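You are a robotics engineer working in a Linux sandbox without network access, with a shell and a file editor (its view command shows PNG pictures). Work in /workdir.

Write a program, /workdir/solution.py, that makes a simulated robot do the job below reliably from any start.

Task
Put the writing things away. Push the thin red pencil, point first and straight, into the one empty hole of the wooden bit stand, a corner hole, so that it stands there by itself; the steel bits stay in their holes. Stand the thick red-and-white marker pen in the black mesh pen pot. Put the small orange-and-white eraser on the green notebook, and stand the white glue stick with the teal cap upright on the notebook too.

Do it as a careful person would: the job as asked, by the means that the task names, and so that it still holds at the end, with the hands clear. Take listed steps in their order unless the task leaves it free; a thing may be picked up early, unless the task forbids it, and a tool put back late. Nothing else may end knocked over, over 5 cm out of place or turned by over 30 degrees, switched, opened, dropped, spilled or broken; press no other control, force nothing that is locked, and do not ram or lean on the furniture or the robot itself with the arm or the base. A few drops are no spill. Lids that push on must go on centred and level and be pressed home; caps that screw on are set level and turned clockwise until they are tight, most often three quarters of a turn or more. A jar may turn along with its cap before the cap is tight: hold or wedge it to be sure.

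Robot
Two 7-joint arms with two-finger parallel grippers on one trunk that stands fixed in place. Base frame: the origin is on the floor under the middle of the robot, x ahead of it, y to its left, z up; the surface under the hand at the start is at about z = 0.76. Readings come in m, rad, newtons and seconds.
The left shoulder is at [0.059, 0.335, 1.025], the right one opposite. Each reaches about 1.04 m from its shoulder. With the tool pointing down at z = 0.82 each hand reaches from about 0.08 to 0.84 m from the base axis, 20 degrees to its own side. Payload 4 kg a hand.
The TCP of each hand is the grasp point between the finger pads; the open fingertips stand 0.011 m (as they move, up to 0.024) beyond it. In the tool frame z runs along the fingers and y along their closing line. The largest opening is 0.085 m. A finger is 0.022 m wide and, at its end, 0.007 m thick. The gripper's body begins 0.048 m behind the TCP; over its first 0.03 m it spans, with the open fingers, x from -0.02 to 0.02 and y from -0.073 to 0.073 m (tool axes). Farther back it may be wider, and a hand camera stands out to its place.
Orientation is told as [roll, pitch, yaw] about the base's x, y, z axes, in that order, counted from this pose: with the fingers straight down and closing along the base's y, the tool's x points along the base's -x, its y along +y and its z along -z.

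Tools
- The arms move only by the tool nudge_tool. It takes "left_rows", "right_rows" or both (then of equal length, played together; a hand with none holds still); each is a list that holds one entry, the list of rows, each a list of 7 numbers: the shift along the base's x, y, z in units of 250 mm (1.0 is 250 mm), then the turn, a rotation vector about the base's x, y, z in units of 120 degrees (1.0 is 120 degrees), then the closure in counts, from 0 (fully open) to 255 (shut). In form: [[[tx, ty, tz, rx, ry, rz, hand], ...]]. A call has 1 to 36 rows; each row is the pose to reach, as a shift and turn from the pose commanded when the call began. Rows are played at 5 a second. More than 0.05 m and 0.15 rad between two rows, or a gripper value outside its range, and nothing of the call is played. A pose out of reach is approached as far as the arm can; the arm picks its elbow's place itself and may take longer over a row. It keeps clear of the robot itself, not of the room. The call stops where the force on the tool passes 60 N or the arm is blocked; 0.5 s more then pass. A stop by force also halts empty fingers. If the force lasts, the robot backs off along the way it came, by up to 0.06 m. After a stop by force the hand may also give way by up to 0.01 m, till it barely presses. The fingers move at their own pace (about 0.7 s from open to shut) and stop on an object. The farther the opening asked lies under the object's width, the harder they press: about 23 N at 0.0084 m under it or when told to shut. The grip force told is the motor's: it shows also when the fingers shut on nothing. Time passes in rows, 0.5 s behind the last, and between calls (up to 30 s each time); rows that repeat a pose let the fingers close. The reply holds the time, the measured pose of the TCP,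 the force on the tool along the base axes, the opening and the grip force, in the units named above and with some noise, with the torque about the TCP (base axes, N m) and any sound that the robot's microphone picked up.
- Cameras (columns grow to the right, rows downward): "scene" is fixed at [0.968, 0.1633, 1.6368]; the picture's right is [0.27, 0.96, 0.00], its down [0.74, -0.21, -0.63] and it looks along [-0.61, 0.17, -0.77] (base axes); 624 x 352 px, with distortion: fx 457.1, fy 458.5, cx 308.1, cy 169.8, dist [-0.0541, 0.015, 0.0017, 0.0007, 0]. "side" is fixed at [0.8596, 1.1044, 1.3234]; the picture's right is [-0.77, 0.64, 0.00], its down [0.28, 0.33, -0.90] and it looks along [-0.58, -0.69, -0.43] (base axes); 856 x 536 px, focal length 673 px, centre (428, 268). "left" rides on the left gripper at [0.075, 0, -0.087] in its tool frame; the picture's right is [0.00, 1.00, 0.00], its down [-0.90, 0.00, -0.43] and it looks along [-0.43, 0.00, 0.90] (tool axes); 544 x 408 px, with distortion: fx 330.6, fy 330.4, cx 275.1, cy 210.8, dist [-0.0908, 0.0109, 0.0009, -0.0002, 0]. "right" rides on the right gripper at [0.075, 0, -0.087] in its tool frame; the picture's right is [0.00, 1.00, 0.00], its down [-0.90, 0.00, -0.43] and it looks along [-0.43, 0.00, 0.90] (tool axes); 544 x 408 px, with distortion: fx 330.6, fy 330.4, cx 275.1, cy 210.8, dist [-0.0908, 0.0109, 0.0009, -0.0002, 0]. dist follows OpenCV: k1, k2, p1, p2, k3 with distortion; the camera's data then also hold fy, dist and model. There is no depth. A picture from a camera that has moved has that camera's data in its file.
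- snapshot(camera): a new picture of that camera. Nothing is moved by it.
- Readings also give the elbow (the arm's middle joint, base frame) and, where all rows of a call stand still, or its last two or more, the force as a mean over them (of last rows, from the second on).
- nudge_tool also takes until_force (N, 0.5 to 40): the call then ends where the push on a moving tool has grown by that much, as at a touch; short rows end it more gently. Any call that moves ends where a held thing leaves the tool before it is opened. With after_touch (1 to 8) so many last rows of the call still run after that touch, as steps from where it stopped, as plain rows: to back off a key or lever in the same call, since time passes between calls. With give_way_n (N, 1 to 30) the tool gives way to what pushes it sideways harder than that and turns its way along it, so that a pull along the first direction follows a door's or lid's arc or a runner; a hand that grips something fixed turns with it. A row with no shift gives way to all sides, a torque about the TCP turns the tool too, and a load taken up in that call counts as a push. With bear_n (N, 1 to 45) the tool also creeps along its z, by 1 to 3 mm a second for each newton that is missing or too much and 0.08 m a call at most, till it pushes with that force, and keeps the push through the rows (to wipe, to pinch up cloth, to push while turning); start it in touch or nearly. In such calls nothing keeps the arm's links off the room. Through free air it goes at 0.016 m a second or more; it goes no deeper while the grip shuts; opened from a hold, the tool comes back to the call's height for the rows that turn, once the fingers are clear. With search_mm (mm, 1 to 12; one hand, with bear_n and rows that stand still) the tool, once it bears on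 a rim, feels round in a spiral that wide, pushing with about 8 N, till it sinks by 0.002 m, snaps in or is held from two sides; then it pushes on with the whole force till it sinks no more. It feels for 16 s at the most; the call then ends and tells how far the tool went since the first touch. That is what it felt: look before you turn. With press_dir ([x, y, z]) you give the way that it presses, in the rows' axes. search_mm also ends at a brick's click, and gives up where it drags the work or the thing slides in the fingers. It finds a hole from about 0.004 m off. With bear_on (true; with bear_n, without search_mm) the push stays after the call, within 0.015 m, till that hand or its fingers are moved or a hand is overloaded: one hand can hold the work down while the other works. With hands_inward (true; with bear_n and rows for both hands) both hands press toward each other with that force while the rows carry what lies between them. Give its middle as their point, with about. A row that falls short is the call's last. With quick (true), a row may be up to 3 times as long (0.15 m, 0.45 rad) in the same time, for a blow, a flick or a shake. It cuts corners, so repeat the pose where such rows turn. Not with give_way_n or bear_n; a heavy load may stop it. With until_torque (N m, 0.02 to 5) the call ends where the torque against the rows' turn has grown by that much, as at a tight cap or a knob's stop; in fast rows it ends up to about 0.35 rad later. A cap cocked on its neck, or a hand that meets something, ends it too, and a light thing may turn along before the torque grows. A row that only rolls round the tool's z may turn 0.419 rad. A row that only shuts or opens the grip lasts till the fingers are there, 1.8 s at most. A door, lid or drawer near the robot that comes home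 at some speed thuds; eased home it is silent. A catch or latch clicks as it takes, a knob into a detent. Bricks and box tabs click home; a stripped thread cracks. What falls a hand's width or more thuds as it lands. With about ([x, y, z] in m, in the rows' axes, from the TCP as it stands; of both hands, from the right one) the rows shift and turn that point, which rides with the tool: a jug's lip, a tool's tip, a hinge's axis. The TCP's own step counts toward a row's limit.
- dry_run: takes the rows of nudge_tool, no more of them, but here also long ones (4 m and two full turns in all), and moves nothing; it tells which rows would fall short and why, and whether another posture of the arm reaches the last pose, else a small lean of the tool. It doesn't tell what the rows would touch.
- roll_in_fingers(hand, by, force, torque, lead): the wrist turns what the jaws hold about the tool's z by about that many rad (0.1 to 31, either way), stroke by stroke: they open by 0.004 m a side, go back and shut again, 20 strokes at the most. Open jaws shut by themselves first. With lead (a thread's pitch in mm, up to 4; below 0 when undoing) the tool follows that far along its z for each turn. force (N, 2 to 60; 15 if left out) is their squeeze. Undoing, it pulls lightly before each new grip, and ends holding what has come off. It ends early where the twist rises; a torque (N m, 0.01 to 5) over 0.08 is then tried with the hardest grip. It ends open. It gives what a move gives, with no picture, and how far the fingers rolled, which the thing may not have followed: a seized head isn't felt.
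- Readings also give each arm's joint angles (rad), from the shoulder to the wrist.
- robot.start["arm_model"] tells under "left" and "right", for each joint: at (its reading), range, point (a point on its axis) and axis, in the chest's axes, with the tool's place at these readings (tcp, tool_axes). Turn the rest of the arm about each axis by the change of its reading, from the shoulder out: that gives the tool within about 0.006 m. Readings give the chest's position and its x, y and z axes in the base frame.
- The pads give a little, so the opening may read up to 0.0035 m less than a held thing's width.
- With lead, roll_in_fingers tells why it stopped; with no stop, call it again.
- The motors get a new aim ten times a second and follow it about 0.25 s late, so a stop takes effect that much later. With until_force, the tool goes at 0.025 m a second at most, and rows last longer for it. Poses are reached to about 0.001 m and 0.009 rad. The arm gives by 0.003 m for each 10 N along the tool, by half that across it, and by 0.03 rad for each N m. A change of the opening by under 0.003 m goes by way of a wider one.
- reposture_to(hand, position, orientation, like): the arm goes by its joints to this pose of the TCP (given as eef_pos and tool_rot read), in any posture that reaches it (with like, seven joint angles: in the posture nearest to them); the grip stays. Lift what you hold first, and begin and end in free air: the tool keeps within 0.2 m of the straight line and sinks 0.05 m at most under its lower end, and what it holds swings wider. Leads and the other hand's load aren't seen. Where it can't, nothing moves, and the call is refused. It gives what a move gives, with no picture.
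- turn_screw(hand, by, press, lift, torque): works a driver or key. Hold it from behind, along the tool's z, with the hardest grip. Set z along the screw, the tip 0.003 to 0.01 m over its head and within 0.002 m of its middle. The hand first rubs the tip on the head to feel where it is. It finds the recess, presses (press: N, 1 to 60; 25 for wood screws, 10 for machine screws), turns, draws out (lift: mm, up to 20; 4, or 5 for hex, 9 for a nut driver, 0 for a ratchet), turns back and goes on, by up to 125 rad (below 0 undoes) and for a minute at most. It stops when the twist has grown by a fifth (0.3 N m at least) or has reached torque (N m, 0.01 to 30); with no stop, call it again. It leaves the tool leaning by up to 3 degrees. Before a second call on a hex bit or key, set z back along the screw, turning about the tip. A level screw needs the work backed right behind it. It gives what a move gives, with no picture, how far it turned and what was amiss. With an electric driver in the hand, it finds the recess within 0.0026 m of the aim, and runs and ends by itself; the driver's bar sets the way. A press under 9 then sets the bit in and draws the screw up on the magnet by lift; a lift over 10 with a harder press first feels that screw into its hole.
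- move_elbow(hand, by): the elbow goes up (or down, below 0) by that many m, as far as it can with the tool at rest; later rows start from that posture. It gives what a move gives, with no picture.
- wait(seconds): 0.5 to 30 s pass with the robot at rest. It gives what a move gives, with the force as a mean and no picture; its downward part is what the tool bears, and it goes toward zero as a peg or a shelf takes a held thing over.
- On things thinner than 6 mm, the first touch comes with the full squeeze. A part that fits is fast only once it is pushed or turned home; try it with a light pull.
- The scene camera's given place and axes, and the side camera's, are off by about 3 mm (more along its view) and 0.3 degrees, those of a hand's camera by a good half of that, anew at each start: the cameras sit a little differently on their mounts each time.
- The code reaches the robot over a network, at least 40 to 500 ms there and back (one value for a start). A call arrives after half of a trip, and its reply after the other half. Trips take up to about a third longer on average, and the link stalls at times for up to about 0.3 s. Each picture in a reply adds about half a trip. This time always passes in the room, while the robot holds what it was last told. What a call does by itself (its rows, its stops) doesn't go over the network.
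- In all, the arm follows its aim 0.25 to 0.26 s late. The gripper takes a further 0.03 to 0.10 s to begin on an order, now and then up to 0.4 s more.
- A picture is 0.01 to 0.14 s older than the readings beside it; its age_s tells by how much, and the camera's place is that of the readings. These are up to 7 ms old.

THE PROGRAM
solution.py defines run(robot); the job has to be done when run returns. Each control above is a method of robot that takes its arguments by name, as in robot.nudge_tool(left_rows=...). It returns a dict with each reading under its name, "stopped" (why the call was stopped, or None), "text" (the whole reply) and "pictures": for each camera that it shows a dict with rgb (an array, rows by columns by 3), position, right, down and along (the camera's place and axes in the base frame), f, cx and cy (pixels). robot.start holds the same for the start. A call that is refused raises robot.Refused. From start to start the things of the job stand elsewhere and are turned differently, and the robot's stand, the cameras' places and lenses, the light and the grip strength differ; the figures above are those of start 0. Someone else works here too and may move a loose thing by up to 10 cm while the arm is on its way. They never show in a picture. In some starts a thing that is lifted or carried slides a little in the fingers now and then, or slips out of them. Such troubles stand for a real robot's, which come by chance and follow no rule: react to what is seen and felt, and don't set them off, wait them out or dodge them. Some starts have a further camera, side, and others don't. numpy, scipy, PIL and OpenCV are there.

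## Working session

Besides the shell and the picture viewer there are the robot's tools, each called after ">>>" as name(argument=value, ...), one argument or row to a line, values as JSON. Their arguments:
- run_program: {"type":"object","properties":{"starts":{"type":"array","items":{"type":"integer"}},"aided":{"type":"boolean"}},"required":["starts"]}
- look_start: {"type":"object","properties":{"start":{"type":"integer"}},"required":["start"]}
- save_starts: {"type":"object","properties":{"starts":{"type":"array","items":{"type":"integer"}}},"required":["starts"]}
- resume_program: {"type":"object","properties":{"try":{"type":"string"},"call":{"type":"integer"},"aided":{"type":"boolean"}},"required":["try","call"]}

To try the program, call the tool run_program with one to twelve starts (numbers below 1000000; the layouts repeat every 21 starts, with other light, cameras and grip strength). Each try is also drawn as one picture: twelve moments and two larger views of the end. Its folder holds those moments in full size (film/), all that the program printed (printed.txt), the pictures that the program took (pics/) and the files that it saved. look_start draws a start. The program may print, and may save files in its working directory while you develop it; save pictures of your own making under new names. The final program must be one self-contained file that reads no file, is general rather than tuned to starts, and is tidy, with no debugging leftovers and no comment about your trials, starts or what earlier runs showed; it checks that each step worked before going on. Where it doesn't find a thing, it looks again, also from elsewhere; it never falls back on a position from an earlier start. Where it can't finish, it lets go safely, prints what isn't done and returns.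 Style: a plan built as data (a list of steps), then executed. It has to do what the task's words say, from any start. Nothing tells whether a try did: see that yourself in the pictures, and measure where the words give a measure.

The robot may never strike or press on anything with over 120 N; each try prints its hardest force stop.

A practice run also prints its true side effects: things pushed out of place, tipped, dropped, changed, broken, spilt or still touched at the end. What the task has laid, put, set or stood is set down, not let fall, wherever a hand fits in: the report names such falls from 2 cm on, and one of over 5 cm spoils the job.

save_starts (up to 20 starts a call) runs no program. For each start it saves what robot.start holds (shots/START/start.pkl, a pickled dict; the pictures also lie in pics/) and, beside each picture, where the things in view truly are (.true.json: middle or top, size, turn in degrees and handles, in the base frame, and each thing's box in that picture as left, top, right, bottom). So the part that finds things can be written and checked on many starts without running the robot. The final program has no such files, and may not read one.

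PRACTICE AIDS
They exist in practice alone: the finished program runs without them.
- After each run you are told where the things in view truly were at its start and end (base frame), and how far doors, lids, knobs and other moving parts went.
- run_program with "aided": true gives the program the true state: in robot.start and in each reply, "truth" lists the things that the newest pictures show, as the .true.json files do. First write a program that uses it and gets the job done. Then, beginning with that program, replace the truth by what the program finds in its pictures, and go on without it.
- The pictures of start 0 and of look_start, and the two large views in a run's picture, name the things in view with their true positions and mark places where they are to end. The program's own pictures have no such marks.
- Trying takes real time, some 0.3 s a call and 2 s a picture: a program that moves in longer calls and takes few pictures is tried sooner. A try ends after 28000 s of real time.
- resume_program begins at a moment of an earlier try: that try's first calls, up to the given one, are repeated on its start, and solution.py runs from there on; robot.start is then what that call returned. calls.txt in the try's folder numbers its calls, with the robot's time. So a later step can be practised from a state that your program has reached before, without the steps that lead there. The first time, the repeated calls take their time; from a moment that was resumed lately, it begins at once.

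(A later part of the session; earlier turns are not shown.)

```bash
cd /workdir && ls && wc -l src/*.py && cat src/00_head.py src/10_things.py src/40_arm.py
```

```text
dev
pics
runs
shots
solution.py
src
start0
view
   54 src/00_head.py
  130 src/10_things.py
  163 src/20_vision.py
   37 src/25_pot.py
  102 src/26_stand.py
   97 src/28_hand.py
  132 src/30_model.py
  159 src/40_arm.py
  171 src/50_desk.py
  174 src/60_take.py
  188 src/70_put.py
   95 src/80_plan.py
 1502 total
"""Put the writing things away: pencil into the bit stand, marker into the pen pot,
eraser and glue stick onto the notebook.

Things are found by fitting small colour models to the pictures. Every move is chosen
with a model of the arm and of what stands on the table. The job itself is the list PLAN.
"""
import itertools
from contextlib import suppress
from dataclasses import dataclass, replace

import cv2
import numpy as np
from scipy.spatial.transform import Rotation
from scipy.stats import theilslopes

TABLE = 0.76
UP = np.array([0.0, 0.0, 1.0])
HANDS = ("left", "right")


class Setback(Exception):
    """A try at a step went wrong in a way that another try may mend."""


class Slipped(Setback):
    """The held thing has left the fingers."""


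def unit(v):
    return v / np.maximum(np.linalg.norm(v, axis=-1, keepdims=True), 1e-9)


def level(yaw):
    """Level unit vector(s) with this heading."""
    yaw = np.asarray(yaw, float)
    return np.stack([np.cos(yaw), np.sin(yaw), np.zeros_like(yaw)], -1)


def wrap(angle):
    return (angle + np.pi) % (2 * np.pi) - np.pi


def ramp(x, zero, one):
    return np.clip((x - zero) / (one - zero), 0.0, 1.0)


def apart(a, b):
    """Distance between two points as seen from above."""
    return float(np.hypot(a[0] - b[0], a[1] - b[1]))


def grid(*axes):
    return np.array(list(itertools.product(*axes)), float)


# ---------------------------------------------------------------- the things

@dataclass(frozen=True)
class Kind:
    """Size and looks of a thing. Its own x runs along its length; z points up or,
    on a round thing, toward the camera. A patch is (colour, wanted, weight, points)."""
    size: tuple
    round: bool = False
    key: str = ""           # the colour by which it is first noticed ...
    key_x: float = 0.0      # ... and where along its length that colour lies
    patches: tuple = ()
    sway: float = 0.0       # how far its top may lean out when it stands


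def barrel(start, end, radius, count):
    """Points on the near side of a round thing."""
    return np.array([[x, radius * np.sin(a), radius * np.cos(a)]
                     for x in np.linspace(start, end, count) for a in (-0.75, 0.0, 0.75)])


def flanks(start, end, offset, count):
    return grid(np.linspace(start, end, count), (-offset, offset), (0.0,))


def outline(start, end, half_width, heights, count=5):
    """Points round a rectangle."""
    sides = grid(np.linspace(start, end, count), (-half_width, half_width), heights)
    return np.vstack([sides, grid((start, end), (-half_width / 3, half_width / 3), heights)])


HOLES = grid((-0.048, -0.024, 0.0, 0.024, 0.048), (-0.013, 0.013), (0.0095,))
CORNER_HOLES = HOLES[np.abs(HOLES[:, 0]) > 0.04]
HOLE_DEPTH = 0.009
BIT_HEIGHT = 0.016          # above the stand
PAINT_END = 0.0714          # from the pencil's middle toward its point
POT_FLOOR = 0.005

KINDS = {
    "pencil": Kind((0.172, 0.0076, 0.0076), True, "red", 0.0, (
        ("red", True, 3.0, barrel(-0.055, 0.066, 0.003, 9)),
        ("red", True, 1.0, np.vstack([barrel(-0.061, -0.058, 0.003, 2), barrel(0.0695, 0.0725, 0.003, 2)])),
        ("red", False, 1.0, np.vstack([barrel(-0.068, -0.065, 0.003, 2), barrel(0.0765, 0.0795, 0.002, 2)])),
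        ("red", False, 1.5, flanks(-0.055, 0.066, 0.008, 7)),
        ("white", True, 0.4, barrel(-0.074, -0.066, 0.002, 3)),
        ("pink", True, 0.3, barrel(-0.083, -0.080, 0.002, 2)),
        ("tan", True, 0.4, barrel(0.077, 0.083, 0.001, 3))), 0.008),
    "marker": Kind((0.135, 0.018, 0.018), True, "red", 0.043, (
        ("red", True, 3.0, barrel(0.021, 0.064, 0.0085, 6)),
        ("white", True, 2.0, barrel(-0.056, 0.014, 0.008, 6)),
        ("red", True, 0.5, barrel(-0.065, -0.063, 0.005, 2)),
        ("red", False, 1.0, np.vstack([flanks(0.022, 0.064, 0.015, 4), flanks(0.076, 0.082, 0.003, 2)])),
        ("white", False, 0.3, flanks(-0.05, 0.01, 0.014, 4))), 0.045),
    "glue": Kind((0.097, 0.025, 0.025), True, "teal", 0.036, (
        ("teal", True, 3.0, np.vstack([barrel(0.016, 0.045, 0.0115, 4), flanks(0.018, 0.045, 0.010, 3),
                                       grid((0.047,), (0.0,), (-0.009, 0.0))])),
        ("teal", False, 1.5, np.vstack([flanks(0.018, 0.045, 0.018, 4), grid((0.055,), (-0.006, 0.006), (-0.016,))])),
        ("white", True, 0.8, np.vstack([barrel(-0.024, 0.008, 0.011, 4), barrel(-0.045, -0.040, 0.011, 2)])),
        ("white", False, 0.2, flanks(-0.044, 0.0, 0.018, 4)))),
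    "eraser": Kind((0.062, 0.022, 0.012), False, "orange", -0.012, (
        ("orange", True, 3.0, outline(-0.029, 0.006, 0.009, (-0.004, 0.006), 4)),
        ("white", True, 2.0, outline(0.013, 0.028, 0.008, (0.006,), 3)),
        ("orange", False, 1.5, outline(-0.043, 0.024, 0.022, (0.0,), 5)),
        ("white", False, 0.4, outline(0.012, 0.042, 0.021, (0.0,), 3)[[0, 1, 2, 3, 4, 5, 8, 9]]))),
    "notebook": Kind((0.21, 0.15, 0.013), False, "green", 0.0, (
        ("green", True, 2.0, outline(-0.100, 0.100, 0.068, (0.0065,), 7)),
        ("green", True, 1.0, grid(np.linspace(-0.08, 0.08, 5), (-0.045, 0.0, 0.045), (0.0065,))),
        ("green", False, 1.0, outline(-0.117, 0.117, 0.087, (0.0,), 7)))),
    "stand": Kind((0.128, 0.056, 0.019), False, "wood", 0.0, (
        ("wood", True, 2.0, outline(-0.061, 0.061, 0.0255, (0.0095,), 9)),
        ("wood", True, 1.0, grid((-0.058, -0.036, -0.012, 0.012, 0.036, 0.058), (-0.013, 0.0, 0.013), (0.0095,))),
        ("wood", False, 2.0, outline(-0.080, 0.080, 0.044, (0.0,), 7)),
        ("wood", False, 0.3, HOLES))),
    "pot": Kind((0.098, 0.08, 0.08), True),
}


@dataclass
class Thing:
    """Where a thing is: its middle and the direction of its length."""
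    name: str
    centre: np.ndarray
    axis: np.ndarray
    score: float = 1.0

    @property
    def kind(self):
        return KINDS[self.name]

    @property
    def yaw(self):
        return float(np.arctan2(self.axis[1], self.axis[0]))

    @property
    def upright(self):
        return abs(self.axis[2]) > 0.7

    @property
    def height(self):
        return self.kind.size[0 if self.upright else 2]

    @property
    def top(self):
        return self.centre[2] + self.height / 2

    @property
    def foot(self):
        return self.centre[2] - self.height / 2

    @property
    def frame(self):
        """Axes of a thing that lies flat, as columns."""
        return np.column_stack([self.axis, np.cross(UP, self.axis), UP])

    def point(self, local):
        return self.centre + np.asarray(local) @ self.frame.T

    def inset(self, points):
        """How far points lie inside the outline of a thing that lies flat."""
        local = (np.asarray(points) - self.centre) @ self.frame
        return (np.array(self.kind.size[:2]) / 2 - np.abs(local[..., :2])).min(-1)



def outline_of(thing):
    """Points spread over a thing, to tell how much of it a picture shows."""
    length, width, _ = thing.kind.size
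    spine = thing.centre + np.linspace(-0.5, 0.5, 7)[:, None] * length * thing.axis
    sides = np.array([[1, 0, 0], [0, 1, 0]]) if thing.upright else thing.frame.T[1:2]
    return np.vstack([spine + way * width / 2 * side for side in sides for way in (-1, 1)])


# ---------------------------------------------------------------- moving

ROW_TIME = 0.2
ROW_UNITS = np.repeat([0.25, np.radians(120)], 3)
TOOL_AT_REST = np.diag([-1.0, 1.0, -1.0])   # the tool's axes at roll, pitch and yaw 0
SHUT = 0.0
TOUCH = 3.0                                 # newtons


def spread_along(corners, shares):
    """Poses at these shares of the time that a route takes."""
    times = np.append(0, np.cumsum(duration(np.diff(corners, axis=0)) + 1e-6))
    return np.column_stack([np.interp(shares * times[-1], times, values) for values in corners.T])


class Arm:
    """One arm with its hand and camera."""

    def __init__(self, robot, hand):
        self.robot, self.hand, self.reading = robot, hand, robot.start
        chest = np.array(robot.start["chest position"])
        base = np.array(robot.start["arm_model"][hand]["point"][0])
        self.shoulder = chest + [base[0], base[1], 0.0] @ np.array(robot.start["chest axes"])
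        self.opening = MAX_OPENING
        self.load = None

    def read(self, name):
        return np.array(self.reading[f"{self.hand}_{name}"], float)

    @property
    def position(self):
        return self.read("eef_pos")

    @property
    def axes(self):
        return Rotation.from_euler("xyz", self.read("tool_rot")).as_matrix() @ TOOL_AT_REST

    @property
    def pose(self):
        axes = self.axes
        return pose_of(self.position, np.arctan2(axes[0, 1], -axes[1, 1]), np.arctan2(axes[2, 0], -axes[2, 2]))

    @property
    def roll(self):
        return JOINT_SIGNS[self.hand][6] * self.read("joint angles")[6]

    def in_room(self, local):
        return self.position + np.asarray(local) @ self.axes.T

    def in_tool(self, point):
        return (point - self.position) @ self.axes

    def is_at(self, pose, distance, angle):
        miss = nearest_turn(pose, self.pose) - self.pose
        return np.linalg.norm(miss[:3]) < distance and np.linalg.norm(miss[3:]) < angle

    def balls(self):
        if self.load is None:
            return hand_balls(self.opening)
        return np.vstack([hand_balls(self.load.width), self.load.balls()])

    def view(self, picture=None):
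        """What the hand's camera sees past the fingers and their load."""
        picture = picture or self.robot.snapshot(camera=self.hand)["pictures"][self.hand]
        covered = finger_corners(float(self.read("width"))) + ([self.load.corners()] if self.load else [])
        return View(picture, [self.in_room(corners) for corners in covered])

    def changes(self, poses):
        """The shifts and turns that lead through these poses; the turns may grow past half a circle."""
        turns = Rotation.from_matrix(axes_of(poses) @ self.axes.T).as_rotvec()
        for before, turn in zip(turns, turns[1:]):
            if np.linalg.norm(turn - before) > np.pi:
                turn -= 2 * np.pi * unit(turn)
        return np.hstack([poses[:, :3] - self.position, turns])

    def rows(self, changes):
        closure = min(round((MAX_OPENING - self.opening) * 3000), 255)
        return {f"{self.hand}_rows": [[[*row, closure] for row in (changes / ROW_UNITS).tolist()]]}

    def call(self, control, **arguments):
        """Makes a move, checks that the load is still there and tells whether the move was stopped."""
        try:
            self.reading = control(**arguments)
        except self.robot.Refused as refusal:
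            raise Setback(f"a move was refused: {refusal}") from None
        if self.load and self.read("width") < 0.55 * self.load.width:
            name, self.load = self.load.name, None
            raise Slipped(f"the {name} slipped out of the fingers")
        return bool(self.reading["stopped"])

    def nudge(self, changes, **options):
        return self.call(self.robot.nudge_tool, **self.rows(changes), **options)

    def corners(self, poses):
        corners = np.array([self.pose, *poses])
        corners[:, 3] = np.unwrap(corners[:, 3])
        return corners

    def follow(self, *poses):
        """Goes through these poses in straight lines, starting and ending gently."""
        corners = self.corners(poses)
        count = int(np.ceil(duration(np.diff(corners, axis=0)).sum() / ROW_TIME - 1.4))
        pace = np.array([0.5] + [1.0] * max(count, 0) + [0.65, 0.3, 0.08])
        way = spread_along(corners, np.cumsum(pace) / pace.sum())
        turned = np.linalg.norm(np.diff(way[:, 3:], axis=0), axis=1).sum()
        for part in np.array_split(way, max(len(way) // 36, int(turned / 2.8)) + 1):
            if self.nudge(self.changes(part)):
                raise Setback(f"the {self.hand} arm was stopped on its way")
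        if not self.is_at(corners[-1], 0.008, 0.05):
            raise Setback(f"the {self.hand} arm fell short of its goal")

    def lower(self, pose, step):
        """Goes down to a pose in small steps, first lining up with it, and tells whether it met something."""
        drop = self.position[2] - pose[2]
        count = int(np.clip(np.ceil(drop / step), 1, 35))
        way = np.array([moved(pose, up=drop * share) for share in np.linspace(1, 0, count + 1)])
        return self.nudge(self.changes(way), until_force=TOUCH)

    def turn_about(self, point, turn):
        """Turns the hand by a small rotation vector about a point."""
        self.nudge(np.outer([0.3, 0.7, 1.0, 1.0], [0, 0, 0, *turn]), about=(point - self.position).tolist())

    def set_fingers(self, opening):
        self.opening = opening
        self.nudge(np.zeros((1, 6)))

    def reaches(self, *poses):
        """Asks the robot whether the arm can go through these poses from where it is."""
        way = spread_along(self.corners(poses), np.linspace(0, 1, 37)[1:])
        try:
            return "fall short" not in self.robot.dry_run(**self.rows(self.changes(way)))["text"]
        except self.robot.Refused:
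            return False

    def travel(self, goal, posts, then=()):
        """Goes round the posts to a pose from which the poses `then` can be reached.
        Tells whether there was such a way."""
        start, balls, roll = self.pose, self.balls(), self.roll
        route, cost = best_route(start, wound(self.shoulder, goal, start, roll),
                                 lambda routes: route_cost(self.shoulder, roll, routes, balls, posts))
        way = spread_along(route, np.linspace(0, 1, 61)[1:])
        if cost > RULED_OUT or not self.reaches(*way, *then):
            return False
        self.follow(*way)
        return True

    def unwind(self):
        """Rises as far as it can, then goes by the joints into an easy posture in front of the shoulder."""
        easy = pose_of([self.shoulder[0] + 0.4, self.shoulder[1], TABLE + 0.42], 0.0, 0.0)
        raised = moved(self.pose, up=max(easy[2] - self.position[2], 0.0))
        inward = pose_of((raised[:3] + easy[:3]) / 2, *raised[3:])
        with suppress(Setback):
            self.follow(moved(self.pose, up=0.6 * (raised[2] - self.position[2])), inward)
        if self.position[2] > easy[2] - 0.08:
            self.call(self.robot.reposture_to, hand=self.hand, position=easy[:3].tolist(),
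                      orientation=Rotation.from_matrix(axes_of(easy) @ TOOL_AT_REST).as_euler("xyz").tolist(),
                      like=(JOINT_SIGNS[self.hand] * posture(self.shoulder, easy)[0]).tolist())
```

```bash
cd /workdir && cat src/50_desk.py src/60_take.py
```

```text
# ---------------------------------------------------------------- knowing where things are

SURE = {"pot": 0.45, **{name: 0.76 for name in KINDS if name != "pot"}}    # scores that settle a close look
CHANGE_OF_HAND = 8.0
VANTAGES = ((0.45, 0.3), (0.45, 0.75), (0.8, 0.45), (0.8, 0.0), (0.45, -0.1), (0.5, -0.5))


class Desk:
    """The robot's two arms and all that it knows about the things on the table."""

    def __init__(self, robot):
        self.robot = robot
        self.arms = {hand: Arm(robot, hand) for hand in HANDS}
        self.arm = None         # the one at work
        self.things = {}
        self.sure = set()       # seen well by a hand's camera
        self.put_away = set()
        self.last_seen = {}
        self.mistaken = {name: [] for name in KINDS}
        self.hole = None        # the empty one, in the stand's own frame
        self.failed = []        # (hand, pose) that could not be reached or did not work
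        self.taken_from = None  # the pose in which the load was picked up
        self.watch = None       # follows the pencil while it is held
        pictures = robot.start["pictures"]
        self.fixed_cameras = [camera for camera in pictures if camera not in HANDS]
        for hand, arm in self.arms.items():
            self.notice(arm.view(pictures[hand]), KINDS)
        self.survey([self.arms[camera].view(picture) if camera in HANDS else View(picture)
                     for camera, picture in pictures.items()], [name for name in KINDS if name not in self.sure])

    def posts(self, *without):
        """All that is to be kept clear of, the robot's own columns included."""
        columns = [[*arm.shoulder[:2], 0.06, arm.shoulder[2] + 0.06] for arm in self.arms.values()]
        return np.array([[0.0, 0.0, 0.05, 2.0], *columns,
                         *(post for name, thing in self.things.items() if name not in without
                           for post in posts_of(thing))])

    def sight(self, view, name, near=None):
        """The best fit of a thing that is still about, standing or lying, on the table or the notebook."""
        avoid = self.mistaken[name] if near is None else ()
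        if name == "pot":
            return find_pot([view], near, avoid=avoid)
        fits = [find(view, name, TABLE, upright, near, avoid=avoid) for upright in ((1, 0) if name == "glue" else (0,))]
        fit = max(filter(None, fits), key=lambda fit: fit.score + 0.12 * fit.upright, default=None)
        notebook = self.things.get("notebook")
        if fit and notebook and name not in ("notebook", "stand") and notebook.inset(fit.centre) > 0:
            return find(view, name, notebook.top, int(fit.upright), fit.centre, 0.06)
        return fit

    def believe(self, thing):
        old = self.things.get(thing.name)
        if thing.name in ("stand", "notebook") and old and thing.axis @ old.axis < 0:
            thing = replace(thing, axis=-thing.axis)
        self.things[thing.name] = thing
        self.last_seen[thing.name] = thing.centre

    def forget(self, name):
        self.things.pop(name, None)
        self.sure.discard(name)
        self.put_away.discard(name)
        if name == "stand":
            self.hole = None

    def notice(self, view, names):
        """Takes in those of these things that a hand's camera shows whole and beyond doubt."""
        for name in names:
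            known = self.things.get(name)
            if known and view.shows(outline_of(known)) < 0.9 or name == "stand" and self.hole is not None:
                continue
            fit = self.sight(view, name, known and known.centre)
            if fit and fit.score > SURE[name] + (0.0 if known else 0.08) and view.shows(outline_of(fit)) > 0.9:
                self.believe(fit)
                self.sure.add(name)

    def survey(self, views, names):
        """Takes for each thing the place that most of these pictures agree on."""
        for name in names:
            if name == "pot":
                pot = find_pot(views, avoid=self.mistaken[name])
                fits = [pot] if pot.score > 0.25 * len(views) ** 0.7 else []
            else:
                fits = [fit for fit in (self.sight(view, name) for view in views) if fit and fit.score > FOUND + 0.05]
            if fits:
                self.believe(max(fits, key=lambda fit: fit.score + sum(
                    other.score - FOUND for other in fits if apart(fit.centre, other.centre) < 0.04)))

    def fixed_views(self):
        return [View(self.robot.snapshot(camera=camera)["pictures"][camera]) for camera in self.fixed_cameras]

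    def locate(self, name, sure=False):
        """A thing's place. If it isn't known, it is looked for: where it last was, then all over."""
        places = [np.array([*place, TABLE]) for place in VANTAGES]
        places = [None] + ([self.last_seen[name]] if name in self.last_seen else []) + places
        while True:
            if name in self.things and sure and name not in self.sure:
                self.look_at(self.things[name].centre, 0.3)
                if not self.look_again(name):
                    self.mistaken[name].append(self.last_seen[name])
            if name in self.things:
                return self.things[name]
            if not places:
                self.mistaken[name].clear()
                raise Setback(f"the {name} is nowhere to be seen")
            place = places.pop(0)
            if place is None:
                self.survey(self.fixed_views(), [name])
            else:
                self.look_at(place, 0.42)
                self.survey([self.arm.view()], [name])

    def look_again(self, name, others=True):
        """Looks for a thing near its known place with the working hand; forgets it if it isn't there."""
        view = self.arm.view()
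        fit = self.sight(view, name, self.things[name].centre)
        hidden = 1 - view.shows(outline_of(fit)) if fit else 1.0
        if hidden > 0.6 or fit.score < SURE[name] * (1 - (1.0 if name == "pot" else 0.25) * hidden):
            self.forget(name)
            return None
        self.believe(fit)
        self.sure.add(name)
        if others:
            self.notice(view, [other for other in self.things if other != name and other not in self.put_away])
        return view

    def effort(self, hand, poses):
        """The cost of getting a hand to these poses, and of trying again what has failed."""
        arm = self.arms[hand]
        cost = duration(wound(arm.shoulder, poses, arm.pose, arm.roll) - arm.pose)
        if self.arm and hand != self.arm.hand:
            cost = cost + CHANGE_OF_HAND
        for failed_hand, pose in self.failed:
            if failed_hand == hand:
                cost = cost + 15 * ramp(duration(nearest_turn(poses, pose) - pose), 0.9, 0.0)
        return cost

    def use(self, hand):
        """Sets one arm to work, after parking the other."""
        if self.arm is not self.arms[hand]:
            self.park(self.arms[HANDS[1 - HANDS.index(hand)]])
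            self.arm = self.arms[hand]
        return self.arm

    def pose_costs(self, arm, poses):
        return pose_cost(arm.shoulder, poses, arm.balls(), self.posts())

    def park(self, arm):
        poses = pose_of(arm.shoulder + [0.17, 0.45 * np.sign(arm.shoulder[1]), 0.03], YAWS, 0.0)
        self.go(arm, poses, self.pose_costs(arm, poses))

    def go(self, arm, poses, costs=0.0, then=lambda choice: ()):
        """Takes an arm to the cheapest of these poses that it can reach; `then` gives the poses
        that it must be able to go on to from there."""
        poses = np.atleast_2d(poses)
        for attempt in range(5):
            if attempt == 3:
                arm.unwind()
            choice = np.argmin(costs + self.effort(arm.hand, poses))
            if arm.travel(poses[choice], self.posts(), then(choice)):
                return
            self.failed.append((arm.hand, poses[choice]))
        raise Setback(f"the {arm.hand} arm finds no way there")

    def look_at(self, point, distance, tilts=(0.0, 0.2, 0.45, 0.7, 0.9)):
        """Brings a hand's camera to the most convenient of these views of a point."""
        poses = looking_at(point, *grid(YAWS, tilts).T, distance)
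        hands = [self.arm.hand] if self.arm and self.arm.load else HANDS
        costs = {hand: self.pose_costs(self.arms[hand], poses) + 2 * poses[:, 4] for hand in hands}
        hand = min(hands, key=lambda hand: np.min(costs[hand] + self.effort(hand, poses)))
        self.go(self.use(hand), poses, costs[hand])


# ---------------------------------------------------------------- picking up

PLAYS = ((0.026, 0.0), (0.014, 4.0))    # how much wider than a thing the fingers open, and the dislike of that
RELEASE = 0.02                          # the same when they let go
THIN = 0.01                             # thinner things are pinched with the fingertips on the table
REAR_IN_SIGHT = 0.041                   # how far behind the pinch the camera sees a held pencil


@dataclass
class Grip:
    pose: np.ndarray
    load: Load
    dislike: float
    opening: float = MAX_OPENING
    hand: str = ""


def grip_on(thing, pose, down, width, dislike):
    axes = axes_of(pose)
    return Grip(pose, Load(thing.name, (thing.centre - pose[:3]) @ axes, thing.axis @ axes, down @ axes, width), dislike)


def low_pinch(point, support, yaw, tilt, width):
    """The pose in which the pads pinch over `point` with their lowest corner just above the support."""
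    tip = fingertip(width)
    pose = pose_with([-PAD_HALF_WIDTH * min(tilt / 0.7, 1.0), 0.0, tip], point, yaw, tilt)
    pose[2] = support + 0.001 + tip * np.cos(tilt) + PAD_HALF_WIDTH * np.sin(tilt)
    return pose


def grips_on(thing, step):
    """All the ways to take a thing. A rod that lies is taken with the fingers slanting toward
    the end that is to go down; slanting as much the other way then stands it up."""
    length, width, _ = thing.kind.size
    if thing.upright:
        pinch = thing.centre + (step.holds[0][0] - length / 2) * UP
        return [grip_on(thing, pose_with([0, 0, 0.008], pinch, yaw, tilt), -UP, width, 3 * tilt)
                for yaw, tilt in grid(YAWS, (0.0, 0.35, 0.7, 0.95))]
    if not step.ends:
        return [grip_on(thing, low_pinch(thing.centre, thing.foot, thing.yaw + quarter * np.pi / 2, tilt, span),
                        -UP, span, 3 * tilt + 60 * span)
                for quarter, span in enumerate((width, length, width, length)) for tilt in (0.0, 0.3, 0.6, 0.85)]
    grips = []
    for end, (reach, tilt, dislike) in itertools.product(step.ends, step.holds):
        down = end * thing.axis
        pinch = thing.centre + (length / 2 - reach) * down
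        pose = low_pinch(pinch, thing.foot, np.arctan2(down[1], down[0]), tilt, width)
        grips.append(grip_on(thing, pose, down, width, dislike))
    return grips


def puts_for(desk, step, hand, load):
    """All the poses in which a hand could put its load away, and their costs."""
    spots = step.spots(desk, step)
    yaws = np.tile(YAWS, len(spots))
    feet, dislike = np.repeat(spots[:, :3], len(YAWS), 0), np.repeat(spots[:, 3], len(YAWS))
    poses = pose_with(load.foot, feet, yaws, load.tilt)
    shoulder, posts = desk.arms[hand].shoulder, desk.posts(step.thing, step.target)
    balls = np.vstack([hand_balls(min(load.width + RELEASE, MAX_OPENING)), load.balls()])
    costs = np.max([pose_cost(shoulder, stage, balls, posts)
                    for stage in (poses, moved(poses, *step.hover), moved(poses, back=0.08))], axis=0)
    if step.target == "stand":
        costs += 5 * ramp(level(yaws) @ outward(desk), -0.2, -0.7)
    return poses, costs + dislike


def best_grip(desk, step, thing):
    """The hand and grip that make taking a thing and putting it away easiest, and their cost."""
    grips = [replace(grip, opening=min(grip.load.width + play, MAX_OPENING), dislike=grip.dislike + dislike)
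             for grip in grips_on(thing, step) for play, dislike in PLAYS]
    poses = np.array([grip.pose for grip in grips])
    posts = desk.posts(thing.name, *(["notebook"] if thing.foot > TABLE + 0.005 else []))
    choices = []
    for hand, arm in desk.arms.items():
        puts = {}
        for grip, effort in zip(grips, desk.effort(hand, poses)):
            key = (round(grip.load.tilt, 2), round(grip.load.foot[2], 3), grip.load.width)
            if key not in puts:
                put_poses, put_costs = puts_for(desk, step, hand, grip.load)
                best = np.argsort(put_costs)[:80]
                puts[key] = put_poses[best], put_costs[best]
            put_poses, put_costs = puts[key]
            stages = np.array([grip.pose, moved(grip.pose, up=0.06)])
            cost = (grip.dislike + pose_cost(arm.shoulder, stages, hand_balls(grip.opening), posts).max()
                    + np.min(put_costs + duration(wound(arm.shoulder, put_poses, grip.pose) - grip.pose)))
            choices.append((cost + min(effort, RULED_OUT / 2), replace(grip, hand=hand), cost))
    return min(choices, key=lambda choice: choice[0])[1:]


def line_up(desk, step):
    """Brings open fingers right above a thing, following it if it is moved, and gives the grip."""
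    settled = False
    for _ in range(10):
        thing = desk.locate(step.thing)
        grip, cost = best_grip(desk, step, thing)
        if cost > RULED_OUT and step.thing in desk.sure:
            raise Setback(f"no grip on the {step.thing} serves")
        arm = desk.use(grip.hand)
        arm.opening = grip.opening
        above = moved(grip.pose, up=thing.top + 0.037 - grip.pose[2])
        if settled and arm.is_at(above, 0.008, 0.1):
            return grip
        try:
            if settled:
                desk.go(arm, above, then=lambda choice: [grip.pose])
            else:
                tilts = np.array([-0.2, 0.0, 0.2, 0.45, 0.7, 0.9])
                poses = looking_at(thing.centre, grip.pose[3], tilts, 0.25 + thing.height / 2)
                desk.go(arm, poses, desk.pose_costs(arm, poses) + 2 * np.abs(tilts - grip.pose[4]),
                        then=lambda choice: [above, grip.pose] if cost < RULED_OUT else [])
        except Setback:
            desk.failed.append((arm.hand, grip.pose))
            raise
        seen = desk.look_again(step.thing, others=not settled)
        settled = bool(seen) and apart(thing.centre, desk.things[step.thing].centre) < (0.015 if settled else 0.05)
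    raise Setback(f"the {step.thing} doesn't stay where it was seen")


class PencilWatch:
    """Follows how the pencil slides and swings between the pads, by comparing the ends of its
    paint with a picture taken while it still lay level on the table."""

    def __init__(self, arm):
        self.arm, self.first = arm, arm.load
        self.along = self.measure(arm.view())[0]

    def measure(self, view):
        return paint_ends(view, self.arm.in_room(self.first.centre), self.arm.axes @ self.first.axis)

    def update(self, view):
        centre, axis = self.first.centre, self.first.axis
        along, beside = self.measure(view)
        across = unit(np.cross(axis, CAMERA - centre))
        toward = np.cross(across, axis)
        pinch = ([-PAD_HALF_WIDTH, 0.0, fingertip(self.first.width)] - centre) @ axis
        levers = (along - (CAMERA - centre) @ axis) * (along - pinch) / ((CAMERA - centre) @ toward)
        swing = np.diff(along - self.along)[0] / np.diff(levers)[0]
        if min(self.along[0], along[0]) < pinch - REAR_IN_SIGHT or abs(swing) > 0.2:
            swing = 0.0
        sway = np.diff(beside)[0] / np.diff(along)[0]
        reach = along[1] - levers[1] * swing - pinch
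        front = centre + (pinch + reach) * axis + reach * swing * toward + beside[1] * across
        axis = unit(axis + swing * toward + sway * across)
        self.arm.load = replace(self.first, centre=front - PAINT_END * axis, axis=axis, down=axis)


def take(desk, step):
    """Picks a thing up and lifts it a little."""
    grip = line_up(desk, step)
    arm, thing = desk.arm, desk.things[step.thing]
    desk.failed.append((arm.hand, grip.pose))
    if grip.load.width < THIN:
        arm.lower(moved(grip.pose, up=-0.006), step=0.003)
    else:
        arm.lower(moved(grip.pose, up=0.001), step=0.005)
    if arm.position[2] > grip.pose[2] + 0.004:
        raise Setback(f"the fingers met something on their way down to the {step.thing}")
    arm.set_fingers(SHUT)
    width = float(arm.read("width"))
    desk.forget(step.thing)
    if not 0.45 * min(thing.kind.size) < width < grip.load.width + 0.005:
        arm.set_fingers(grip.opening)
        raise Setback(f"the fingers missed the {step.thing}")
    desk.failed.pop()
    to_tool = arm.axes.T @ tool_frame(arm.pose[3], grip.pose[4])
    arm.load = Load(thing.name, arm.in_tool(thing.centre) * [1, 0, 1],
                    to_tool @ grip.load.axis, to_tool @ grip.load.down, width)
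    desk.taken_from = arm.pose
    if thing.name == "pencil":
        desk.watch = None
        desk.watch = PencilWatch(arm)
    arm.follow(moved(arm.pose, up=0.04))
```

```bash
cd /workdir && cat src/70_put.py src/80_plan.py dev/hook.py dev/hook_pencil.py dev/build.sh
```

```text
# ---------------------------------------------------------------- putting away

HOLE_CONTRAST = 0.35
PLUMB = np.radians(0.3)     # the hole is wide: the pencil stands only if it is let go straight


def find_empty_hole(desk):
    """Looks closely at the stand's four corner holes, from further sides while in doubt."""
    votes = np.zeros(len(CORNER_HOLES))
    for _ in range(4):
        stand = desk.locate("stand")
        desk.look_at(stand.centre, 0.24, tilts=(0.2, 0.45))
        view = desk.look_again("stand")
        desk.failed.append((desk.arm.hand, desk.arm.pose))
        if view:
            desk.believe(fit_holes(view, desk.things["stand"]))
            corners = desk.things["stand"].point(CORNER_HOLES)
            if view.shows(corners) > 0.99:
                votes += emptiness(view, corners)
            if np.diff(np.sort(votes))[-1] > 0.1:
                desk.hole = CORNER_HOLES[np.argmax(votes)]
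                desk.failed.clear()
                return
    raise Setback("no corner hole looks empty")


def outward(desk):
    """The level direction from the empty hole to its corner of the stand."""
    return desk.things["stand"].frame @ unit(np.sign(desk.hole) * [1, 1, 0])


def hole_spots(desk, step):
    return np.array([[*desk.things["stand"].point(desk.hole - HOLE_DEPTH * UP), 0.0]])


def pot_spots(desk, step):
    return np.array([[*desk.things["pot"].centre[:2], TABLE + POT_FLOOR, 0.0]])


def notebook_spots(desk, step):
    """Places well inside the cover. The first thing goes off the middle, to leave room for the second."""
    notebook = desk.things["notebook"]
    local = grid((-0.05, -0.025, 0.0, 0.025, 0.05), (-0.03, 0.0, 0.03), (notebook.height / 2,))
    points = notebook.point(local)
    others = [thing for thing in desk.things.values()
              if thing.name not in ("notebook", step.thing) and notebook.inset(thing.centre) > 0]
    free = np.abs(local[:, 0]) > 0.04
    if others:
        free = np.array([min(apart(point, other.centre) for other in others) > 0.065 for point in points])
    return np.column_stack([points, 30 * np.linalg.norm(local[:, :2], axis=1) + 30 * ~free])


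def see_target(desk, step):
    return desk.look_again(step.target, others=False)


def see_hole(desk, step):
    """Places the stand anew by its empty hole, or forgets it if that isn't about where it should be."""
    view, stand = desk.arm.view(), desk.things["stand"]
    hole, contrast = centre_hole(view, stand.point(desk.hole))
    if contrast < HOLE_CONTRAST or emptiness(view, hole[None])[0] < 0.3:
        desk.forget("stand")
        return None
    desk.believe(replace(stand, centre=stand.centre + hole - stand.point(desk.hole)))
    return view


def bring(desk, step, see):
    """Carries the load to just over its target, following that if it is moved.
    Gives the pose in which to put it and the last picture."""
    arm, view = desk.arm, None
    for _ in range(6):
        prepare(desk, step)
        poses, costs = puts_for(desk, step, arm.hand, arm.load)
        if costs.min() > RULED_OUT:
            raise Setback(f"the {arm.hand} hand can't get at the {step.target}")
        hovers = moved(poses, *step.hover)
        choice = np.argmin(costs + desk.effort(arm.hand, hovers))
        if view and arm.is_at(hovers[choice], 0.02, 0.15):
            return poses[choice], view
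        desk.go(arm, hovers, costs, then=lambda choice: [moved(poses[choice], up=step.hover[0]), poses[choice]])
        view = see(desk, step)
    raise Setback(f"the {step.target} doesn't stay where it was seen")


def let_go(desk):
    """Opens the fingers and draws them back; the thing is taken to be where they left it."""
    arm = desk.arm
    load, arm.load = arm.load, None
    desk.believe(Thing(load.name, arm.in_room(load.centre), arm.axes @ load.axis))
    arm.set_fingers(min(load.width + RELEASE, MAX_OPENING))
    arm.follow(moved(arm.pose, back=0.05), moved(arm.pose, back=0.08, up=0.03))


def put_back(desk):
    """Sets the load down again where it was taken."""
    name = desk.arm.load.name
    desk.go(desk.arm, moved(desk.taken_from, up=0.04))
    desk.arm.lower(moved(desk.taken_from, up=-0.005), step=0.003)
    let_go(desk)
    desk.sure.discard(name)


def set_down(desk, step):
    """Lowers the load onto its target until it touches, and lets go there."""
    pose, _ = bring(desk, step, see_target)
    arm = desk.arm
    desk.go(arm, moved(pose, up=step.hover[0]))
    if not arm.lower(moved(pose, up=-0.025), step=0.004):
        raise Setback(f"the {step.thing} met nothing where the {step.target} should be")
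    if arm.position[2] > pose[2] + 0.035:
        desk.forget(step.target)
        raise Setback(f"the {step.thing} met something on its way down")
    let_go(desk)


def stand_up(desk):
    """Eases the grip on the seated pencil, turns it about its point until it is plumb,
    and takes the pads off it without a jolt."""
    arm = desk.arm
    width = float(arm.read("width"))
    arm.set_fingers(width - 0.001)
    for _ in range(8):
        desk.watch.update(arm.view())
        lean = np.cross(arm.axes @ arm.load.down, -UP)
        if np.linalg.norm(lean) < PLUMB:
            break
        arm.turn_about(arm.in_room(arm.load.foot), 0.7 * lean)
    arm.set_fingers(width + 0.005)


def probe(desk, aim, yaw, depth):
    """Lowers the pencil over a point until it meets something. Gives where its point then
    seems to be, and the picture."""
    arm = desk.arm
    pose = pose_with(arm.load.foot, aim, yaw, arm.load.tilt)
    height = max(arm.position[2] - pose[2], 0.005)
    arm.follow(moved(arm.pose, up=pose[2] + height - arm.position[2]), moved(pose, up=height))
    touched = arm.lower(moved(pose, up=-depth), step=0.002 if height < 0.01 else 0.003)
    view = arm.view()
    desk.watch.update(view)
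    tip = arm.in_room(arm.load.foot)
    if not touched or tip[2] > aim[2] + 0.009:
        desk.forget("stand")
        raise Setback("the pencil doesn't meet the stand where it should")
    return tip, view


def push_in(desk, step):
    """Rests the pencil's point on the wood beside the hole, where one picture shows exactly how
    far apart the two are, then pushes it home and sets it plumb."""
    pose, view = bring(desk, step, see_hole)
    desk.watch.update(view)
    stand, sideways = desk.things["stand"], axes_of(pose)[:, 1]
    hole = stand.point(desk.hole)
    tip, view = probe(desk, hole + np.copysign(0.0105, sideways @ outward(desk)) * sideways, pose[3], 0.012)
    seen, contrast = centre_hole(view, hole)
    aim = tip + seen - view.on_plane(view.project(tip), hole[2])[0]
    for offset in np.vstack([[0, 0, 0], circle(0.002, 5)]) if contrast > HOLE_CONTRAST else ():
        tip, _ = probe(desk, aim + offset, pose[3], HOLE_DEPTH + 0.005)
        if tip[2] < aim[2] - 0.7 * HOLE_DEPTH:
            stand_up(desk)
            let_go(desk)
            return
    desk.forget("stand")
    raise Setback("the pencil doesn't find the hole")


def pencil_stands(desk, view):
    hole = hole_spots(desk, None)[0, :3]
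    fit = find(view, "pencil", hole[2], -1, hole, 0.06)
    return fit if fit and fit.score > 0.66 and apart(fit.centre, hole) < 0.015 else None


def marker_stands(desk, view):
    pot = desk.things["pot"]
    fit = find_in_pot(view, pot)
    return replace(fit, centre=np.append(pot.centre[:2], fit.centre[2]), axis=UP) if fit.score > 0.5 else None


def on_notebook(name, upright):
    def check(desk, view):
        fit = desk.sight(view, name, desk.things[name].centre)
        good = fit and fit.score > 0.7 and fit.upright == upright and desk.things["notebook"].inset(fit.centre) > 0.02
        return fit if good else None
    return check


# ---------------------------------------------------------------- the plan

@dataclass(frozen=True)
class Step:
    words: str
    thing: str
    target: str
    spots: object           # gives the places (x, y, z, dislike) for the thing's foot
    put: object
    check: object           # gives the thing if a picture shows it put away
    hover: tuple            # up, back, aside and across from the end pose: there the target is looked at again
    ends: tuple = ()        # the ends (along its x) that may go down; none if it is laid flat
    holds: tuple = ()       # ways to grip it: distance from that end, the fingers' slant, dislike


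PLAN = [
    Step("push the pencil into the empty hole of the bit stand", "pencil", "stand",
         hole_spots, push_in, pencil_stands, hover=(0.037, 0.0, 0.05, 0.018), ends=(1,),
         holds=((0.12, 0.785, 0), (0.138, 0.785, 3), (0.12, 0.61, 6), (0.09, 0.785, 25), (0.09, 0.61, 30))),
    Step("stand the marker in the pen pot", "marker", "pot",
         pot_spots, set_down, marker_stands, hover=(0.12, 0.0, 0.1), ends=(-1, 1),
         holds=((0.118, 0.785, 0), (0.118, 0.61, 3), (0.116, 0.45, 7))),
    Step("put the eraser on the notebook", "eraser", "notebook",
         notebook_spots, set_down, on_notebook("eraser", False), hover=(0.03, 0.19)),
    Step("stand the glue stick on the notebook", "glue", "notebook",
         notebook_spots, set_down, on_notebook("glue", True), hover=(0.03, 0.17), ends=(-1,),
         holds=((0.066, 0.785, 0), (0.075, 0.61, 5))),
]
TRIES = 6


def prepare(desk, step):
    """Makes sure that a step's target is known."""
    desk.locate(step.target)
    if step.target == "stand" and desk.hole is None:
        find_empty_hole(desk)


def confirm(desk, step):
    """Tells whether a step's result is there to be seen, looking from a second place if need be."""
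    for first in (True, False):
        if step.thing not in desk.things:
            return False
        if not first:
            desk.look_at(desk.things[step.thing].centre, 0.33, tilts=(0.7, 0.9))
        fit = step.check(desk, desk.arm.view())
        if fit:
            desk.believe(fit)
            desk.put_away.add(step.thing)
            return True
    desk.forget(step.thing)
    return False


def recover(desk, step, setback, give_up):
    """Gets the hand clear after a setback; to give up, it also sets its load down."""
    arm = desk.arm
    if isinstance(setback, Slipped):
        desk.last_seen[step.thing] = np.append(arm.position[:2], TABLE)
    try:
        if arm and arm.position[2] < TABLE + 0.25:
            arm.follow(moved(arm.pose, up=0.06))
        if arm and arm.load and give_up:
            put_back(desk)
    except Setback as second:
        print(f"  and {second}")


def carry_out(desk, step):
    for attempt in range(TRIES):
        try:
            if not (desk.arm and desk.arm.load):
                prepare(desk, step)
                desk.locate("pot", sure=True)
                take(desk, step)
            step.put(desk, step)
            if confirm(desk, step):
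                return True
            print(f"  the {step.thing} isn't where it belongs")
        except Setback as setback:
            print(f"  {setback}")
            recover(desk, step, setback, give_up=attempt % 2 == 1)
    return False


def run(robot):
    desk = Desk(robot)
    for step in PLAN:
        desk.failed.clear()
        if not carry_out(desk, step):
            print(f"NOT DONE: {step.words}")
    with suppress(Setback):
        desk.park(desk.arm)


# ======== DEV HOOK ========
import time as _time, traceback as _tb, pickle as _pk
_LIMIT = 190
class _Abort(Exception): pass
_LOG = open("log.txt", "w")
_T = {}
_N = {'pencil':'pencil','marker pen':'marker','glue stick':'glue','eraser':'eraser','notebook':'notebook','bit stand':'stand','pen pot':'pot'}
def _log(*a):
    print(*a, file=_LOG); _LOG.flush()
def _f(v, k=3): return '[' + ' '.join(f'{x:.{k}f}' for x in np.ravel(v)) + ']'
class _Proxy:
    def __init__(s, r):
        s._r = r; s.start = r.start; s.Refused = r.Refused; s.n = 0; s.t = 0; s.last = {}; s.desk = None; s.truth(r.start, True)
    def truth(s, reply, quiet=False):
        for t in reply.get('truth', []):
            if 'hole' in t['name']: _T['hole'] = t
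            n = _N.get(t['name'])
            if n:
                o = _T.get(n); _T[n] = t
                if o and (np.linalg.norm(np.array(o['centre']) - t['centre']) > 0.0025):
                    _log(f"      TRUTH {n} {_f(o['centre'])} -> {_f(t['centre'])} yaw {o['yaw']}->{t['yaw']} tilt {t.get('tilt')} z {t.get('foot_top_z')}")
    def __getattr__(s, name):
        def call(**kw):
            s.n += 1
            try: r = getattr(s._r, name)(**kw)
            except s.Refused as e:
                _log(f'#{s.n} {name} REFUSED {e}'); s.n -= 1; raise
            if name == 'snapshot':
                _log(f"#{s.n} snap {kw['camera']}"); s.truth(r)
                p = dict(r['pictures'][kw['camera']]); p['rgb'] = cv2.imencode('.png', np.asarray(p['rgb'], np.uint8))[1]
                _pk.dump(dict(picture=p, camera=kw['camera'], truth=dict(_T), reading=s.last.get(kw['camera']), load=s.desk and s.desk.arm and s.desk.arm.load and vars(s.desk.arm.load)), open(f'v{s.n:03d}.pkl', 'wb'))
            elif name == 'dry_run':
                if 'fall short' in r['text']: _log(f"#{s.n} dry {r['text'][:330]!r}")
            else:
                h = kw.get('hand') or ('left' if 'left_rows' in kw else 'right'); rows = kw.get(h + '_rows', [[]])[0]
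                s.last[h] = {k: v for k, v in r.items() if k.startswith(h)}
                if r['time_s'] > _LIMIT: raise _Abort()
                R = Rotation.from_euler('xyz', r[h + '_tool_rot']).as_matrix() @ TOOL_AT_REST
                _log(f"#{s.n} t{r['time_s']} {name[:5]} {h[0]} n{len(rows)}{' uf' if 'until_force' in kw else ''} p{_f(r[h+'_eef_pos'],4)} y{np.degrees(np.arctan2(R[0,1],-R[1,1])):.0f} t{np.degrees(np.arctan2(R[2,0],-R[2,2])):.0f} w{r[h+'_width']} f{_f(r[h+'_force'],1)} q{_f(r[h+'_joint angles'][2:],1)}"
                     + (f" STOP {r['stopped'][:110]}" if r['stopped'] else '') + ''.join(f' {k}={r[k]}' for k in r if 'sound' in k or 'hear' in k))
            return r
        return call
def _err(t):
    n = t.name
    if n not in _T: return ''
    d = t.centre - _T[n]['centre']; y = np.degrees(t.yaw) - _T[n]['yaw'] + (90 if n == 'notebook' else 0)
    y = (y + 90) % 180 - 90 if n in ('notebook', 'stand') else (y + 180) % 360 - 180
    return f"err {_f(d*1e3,0)}" + ('' if t.upright else f' {y:.1f}')
_believe = Desk.believe
def _b(s, t):
    _log(f"    see {t.name} {t.score:.2f} {_f(t.centre[:2])}{' up' if t.upright else ''} {_err(t)}"); _believe(s, t)
Desk.believe = _b
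def _wrap(name, show):
    f = globals()[name]
    def g(*a, **k):
        t0 = _time.process_time(); r = f(*a, **k); _log(f'    {name} {show(r, *a)} cpu {_time.process_time()-t0:.1f}'); return r
    globals()[name] = g
_wrap('best_grip', lambda r, *a: f'{r[0].hand} {_f(r[0].pose,2)} w{r[0].load.width} cost {r[1]:.1f}')
_wrap('best_route', lambda r, *a: f'to {_f(a[1],2)} cost {r[1]:.1f}')
_wrap('emptiness', lambda r, v, h: f"{_f(r,2)} true {np.argmin([apart(p,_T['hole']['top']) for p in h]) if 'hole' in _T else ''}")
_wrap('centre_hole', lambda r, v, h: f"{r[1]:.2f} shift {_f((r[0]-h)[:2]*1e3,1)} err {_f((r[0]-_T['hole']['top'])[:2]*1e3,1) if 'hole' in _T else ''}")
#, lambda r, v, t, ax: f"{_f(r,4)} shift {_f((r-t)*1e3,1)} true {_T.get('pencil',{}).get('centre')} {_T.get('pencil',{}).get('tilt')} {_T.get('pencil',{}).get('foot_top_z')}")
_wrap('find_in_pot', lambda r, *a: f'{r.score:.2f} {_f(r.axis,2)} {_err(r)}')
_look = Desk.look_again
def _la(s, name, *a, **k):
    old = s.things[name].centre; sight = s.sight; got = []
    def spy(view, n, near=None):
        f = sight(view, n, near)
        if n == name: got.append((f, view))
        return f
    s.sight = spy
    try: r = _look(s, name, *a, **k)
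    finally: del s.sight
    if not r:
        f, v = got[0]; _log(f'    LOST {name}', f and f'{f.score:.2f} shows {v.shows(outline_of(f)):.2f} {_err(f)}')
    return r
Desk.look_again = _la
_init = Desk.__init__
def _i(s, robot):
    robot.desk = s; s.arm = None; _init(s, robot)
Desk.__init__ = _i
_wrap('paint_ends', lambda r, *a: f'{_f(np.array(r)*1e3,2)}')
_upd = PencilWatch.update
def _u(s, view):
    _upd(s, view); a = s.arm; d = -(a.axes @ a.load.down); t = _T.get('pencil'); h = _T.get('hole')
    _log(f"    WATCH lean {_f(np.degrees(d[:2]),2)} tip {_f(a.in_room(a.load.foot),4)} centre {_f(a.in_room(a.load.centre),4)} true {t and (t['centre'], t['yaw'], t.get('foot_top_z'))} hole {h and h['top']}")
PencilWatch.update = _u
_print = print
def print(*a, **k):
    _print(*a, **k)
    if 'file' not in k: _log('>>>', *a)
_run = run
def run(robot):
    try: _run(_Proxy(robot))
    except _Abort: print('ABORT')
    except Exception:
        _log(_tb.format_exc()); raise

# ---- repeated releases
del PLAN[1:]
TRIES = 3
_su = stand_up
def stand_up(desk):
    arm = desk.arm; res = ''
    for k in range(5):
        _su(desk); l = np.degrees(np.linalg.norm(np.cross(arm.axes @ arm.load.down, UP)))
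        arm.call(arm.robot.wait if 0 else arm.robot.nudge_tool, **arm.rows(np.zeros((3, 6))))
        arm.view(); d = np.array(_T['pencil']['centre'][:2]) - _T['hole']['top'][:2]
        ok = np.linalg.norm(d) < 0.0026
        res += f' {l:.2f}' + ('+' if ok else f'FELL{_f(d*1e3,0)}yaw{np.degrees(arm.pose[3]):.0f}')
        if not ok or k == 4: break
        arm.set_fingers(SHUT); desk.watch.update(arm.view())
        aim = arm.in_room(arm.load.foot) + HOLE_DEPTH * UP; yaw = arm.pose[3]
        arm.follow(moved(arm.pose, up=0.014)); arm.follow(moved(arm.pose, across=0.01))
        tip, _ = probe(desk, aim, yaw, HOLE_DEPTH + 0.005)
        if tip[2] > aim[2] - 0.006: res += ' missed'; break
    print('RELEASES', res); raise _Abort()
#!/bin/bash
cd /workdir; cat src/*.py > solution.py
[ "$1" = dev ] && cat dev/hook.py >> solution.py
python3 -c "import ast;ast.parse(open('solution.py').read())" && wc -l solution.py
```

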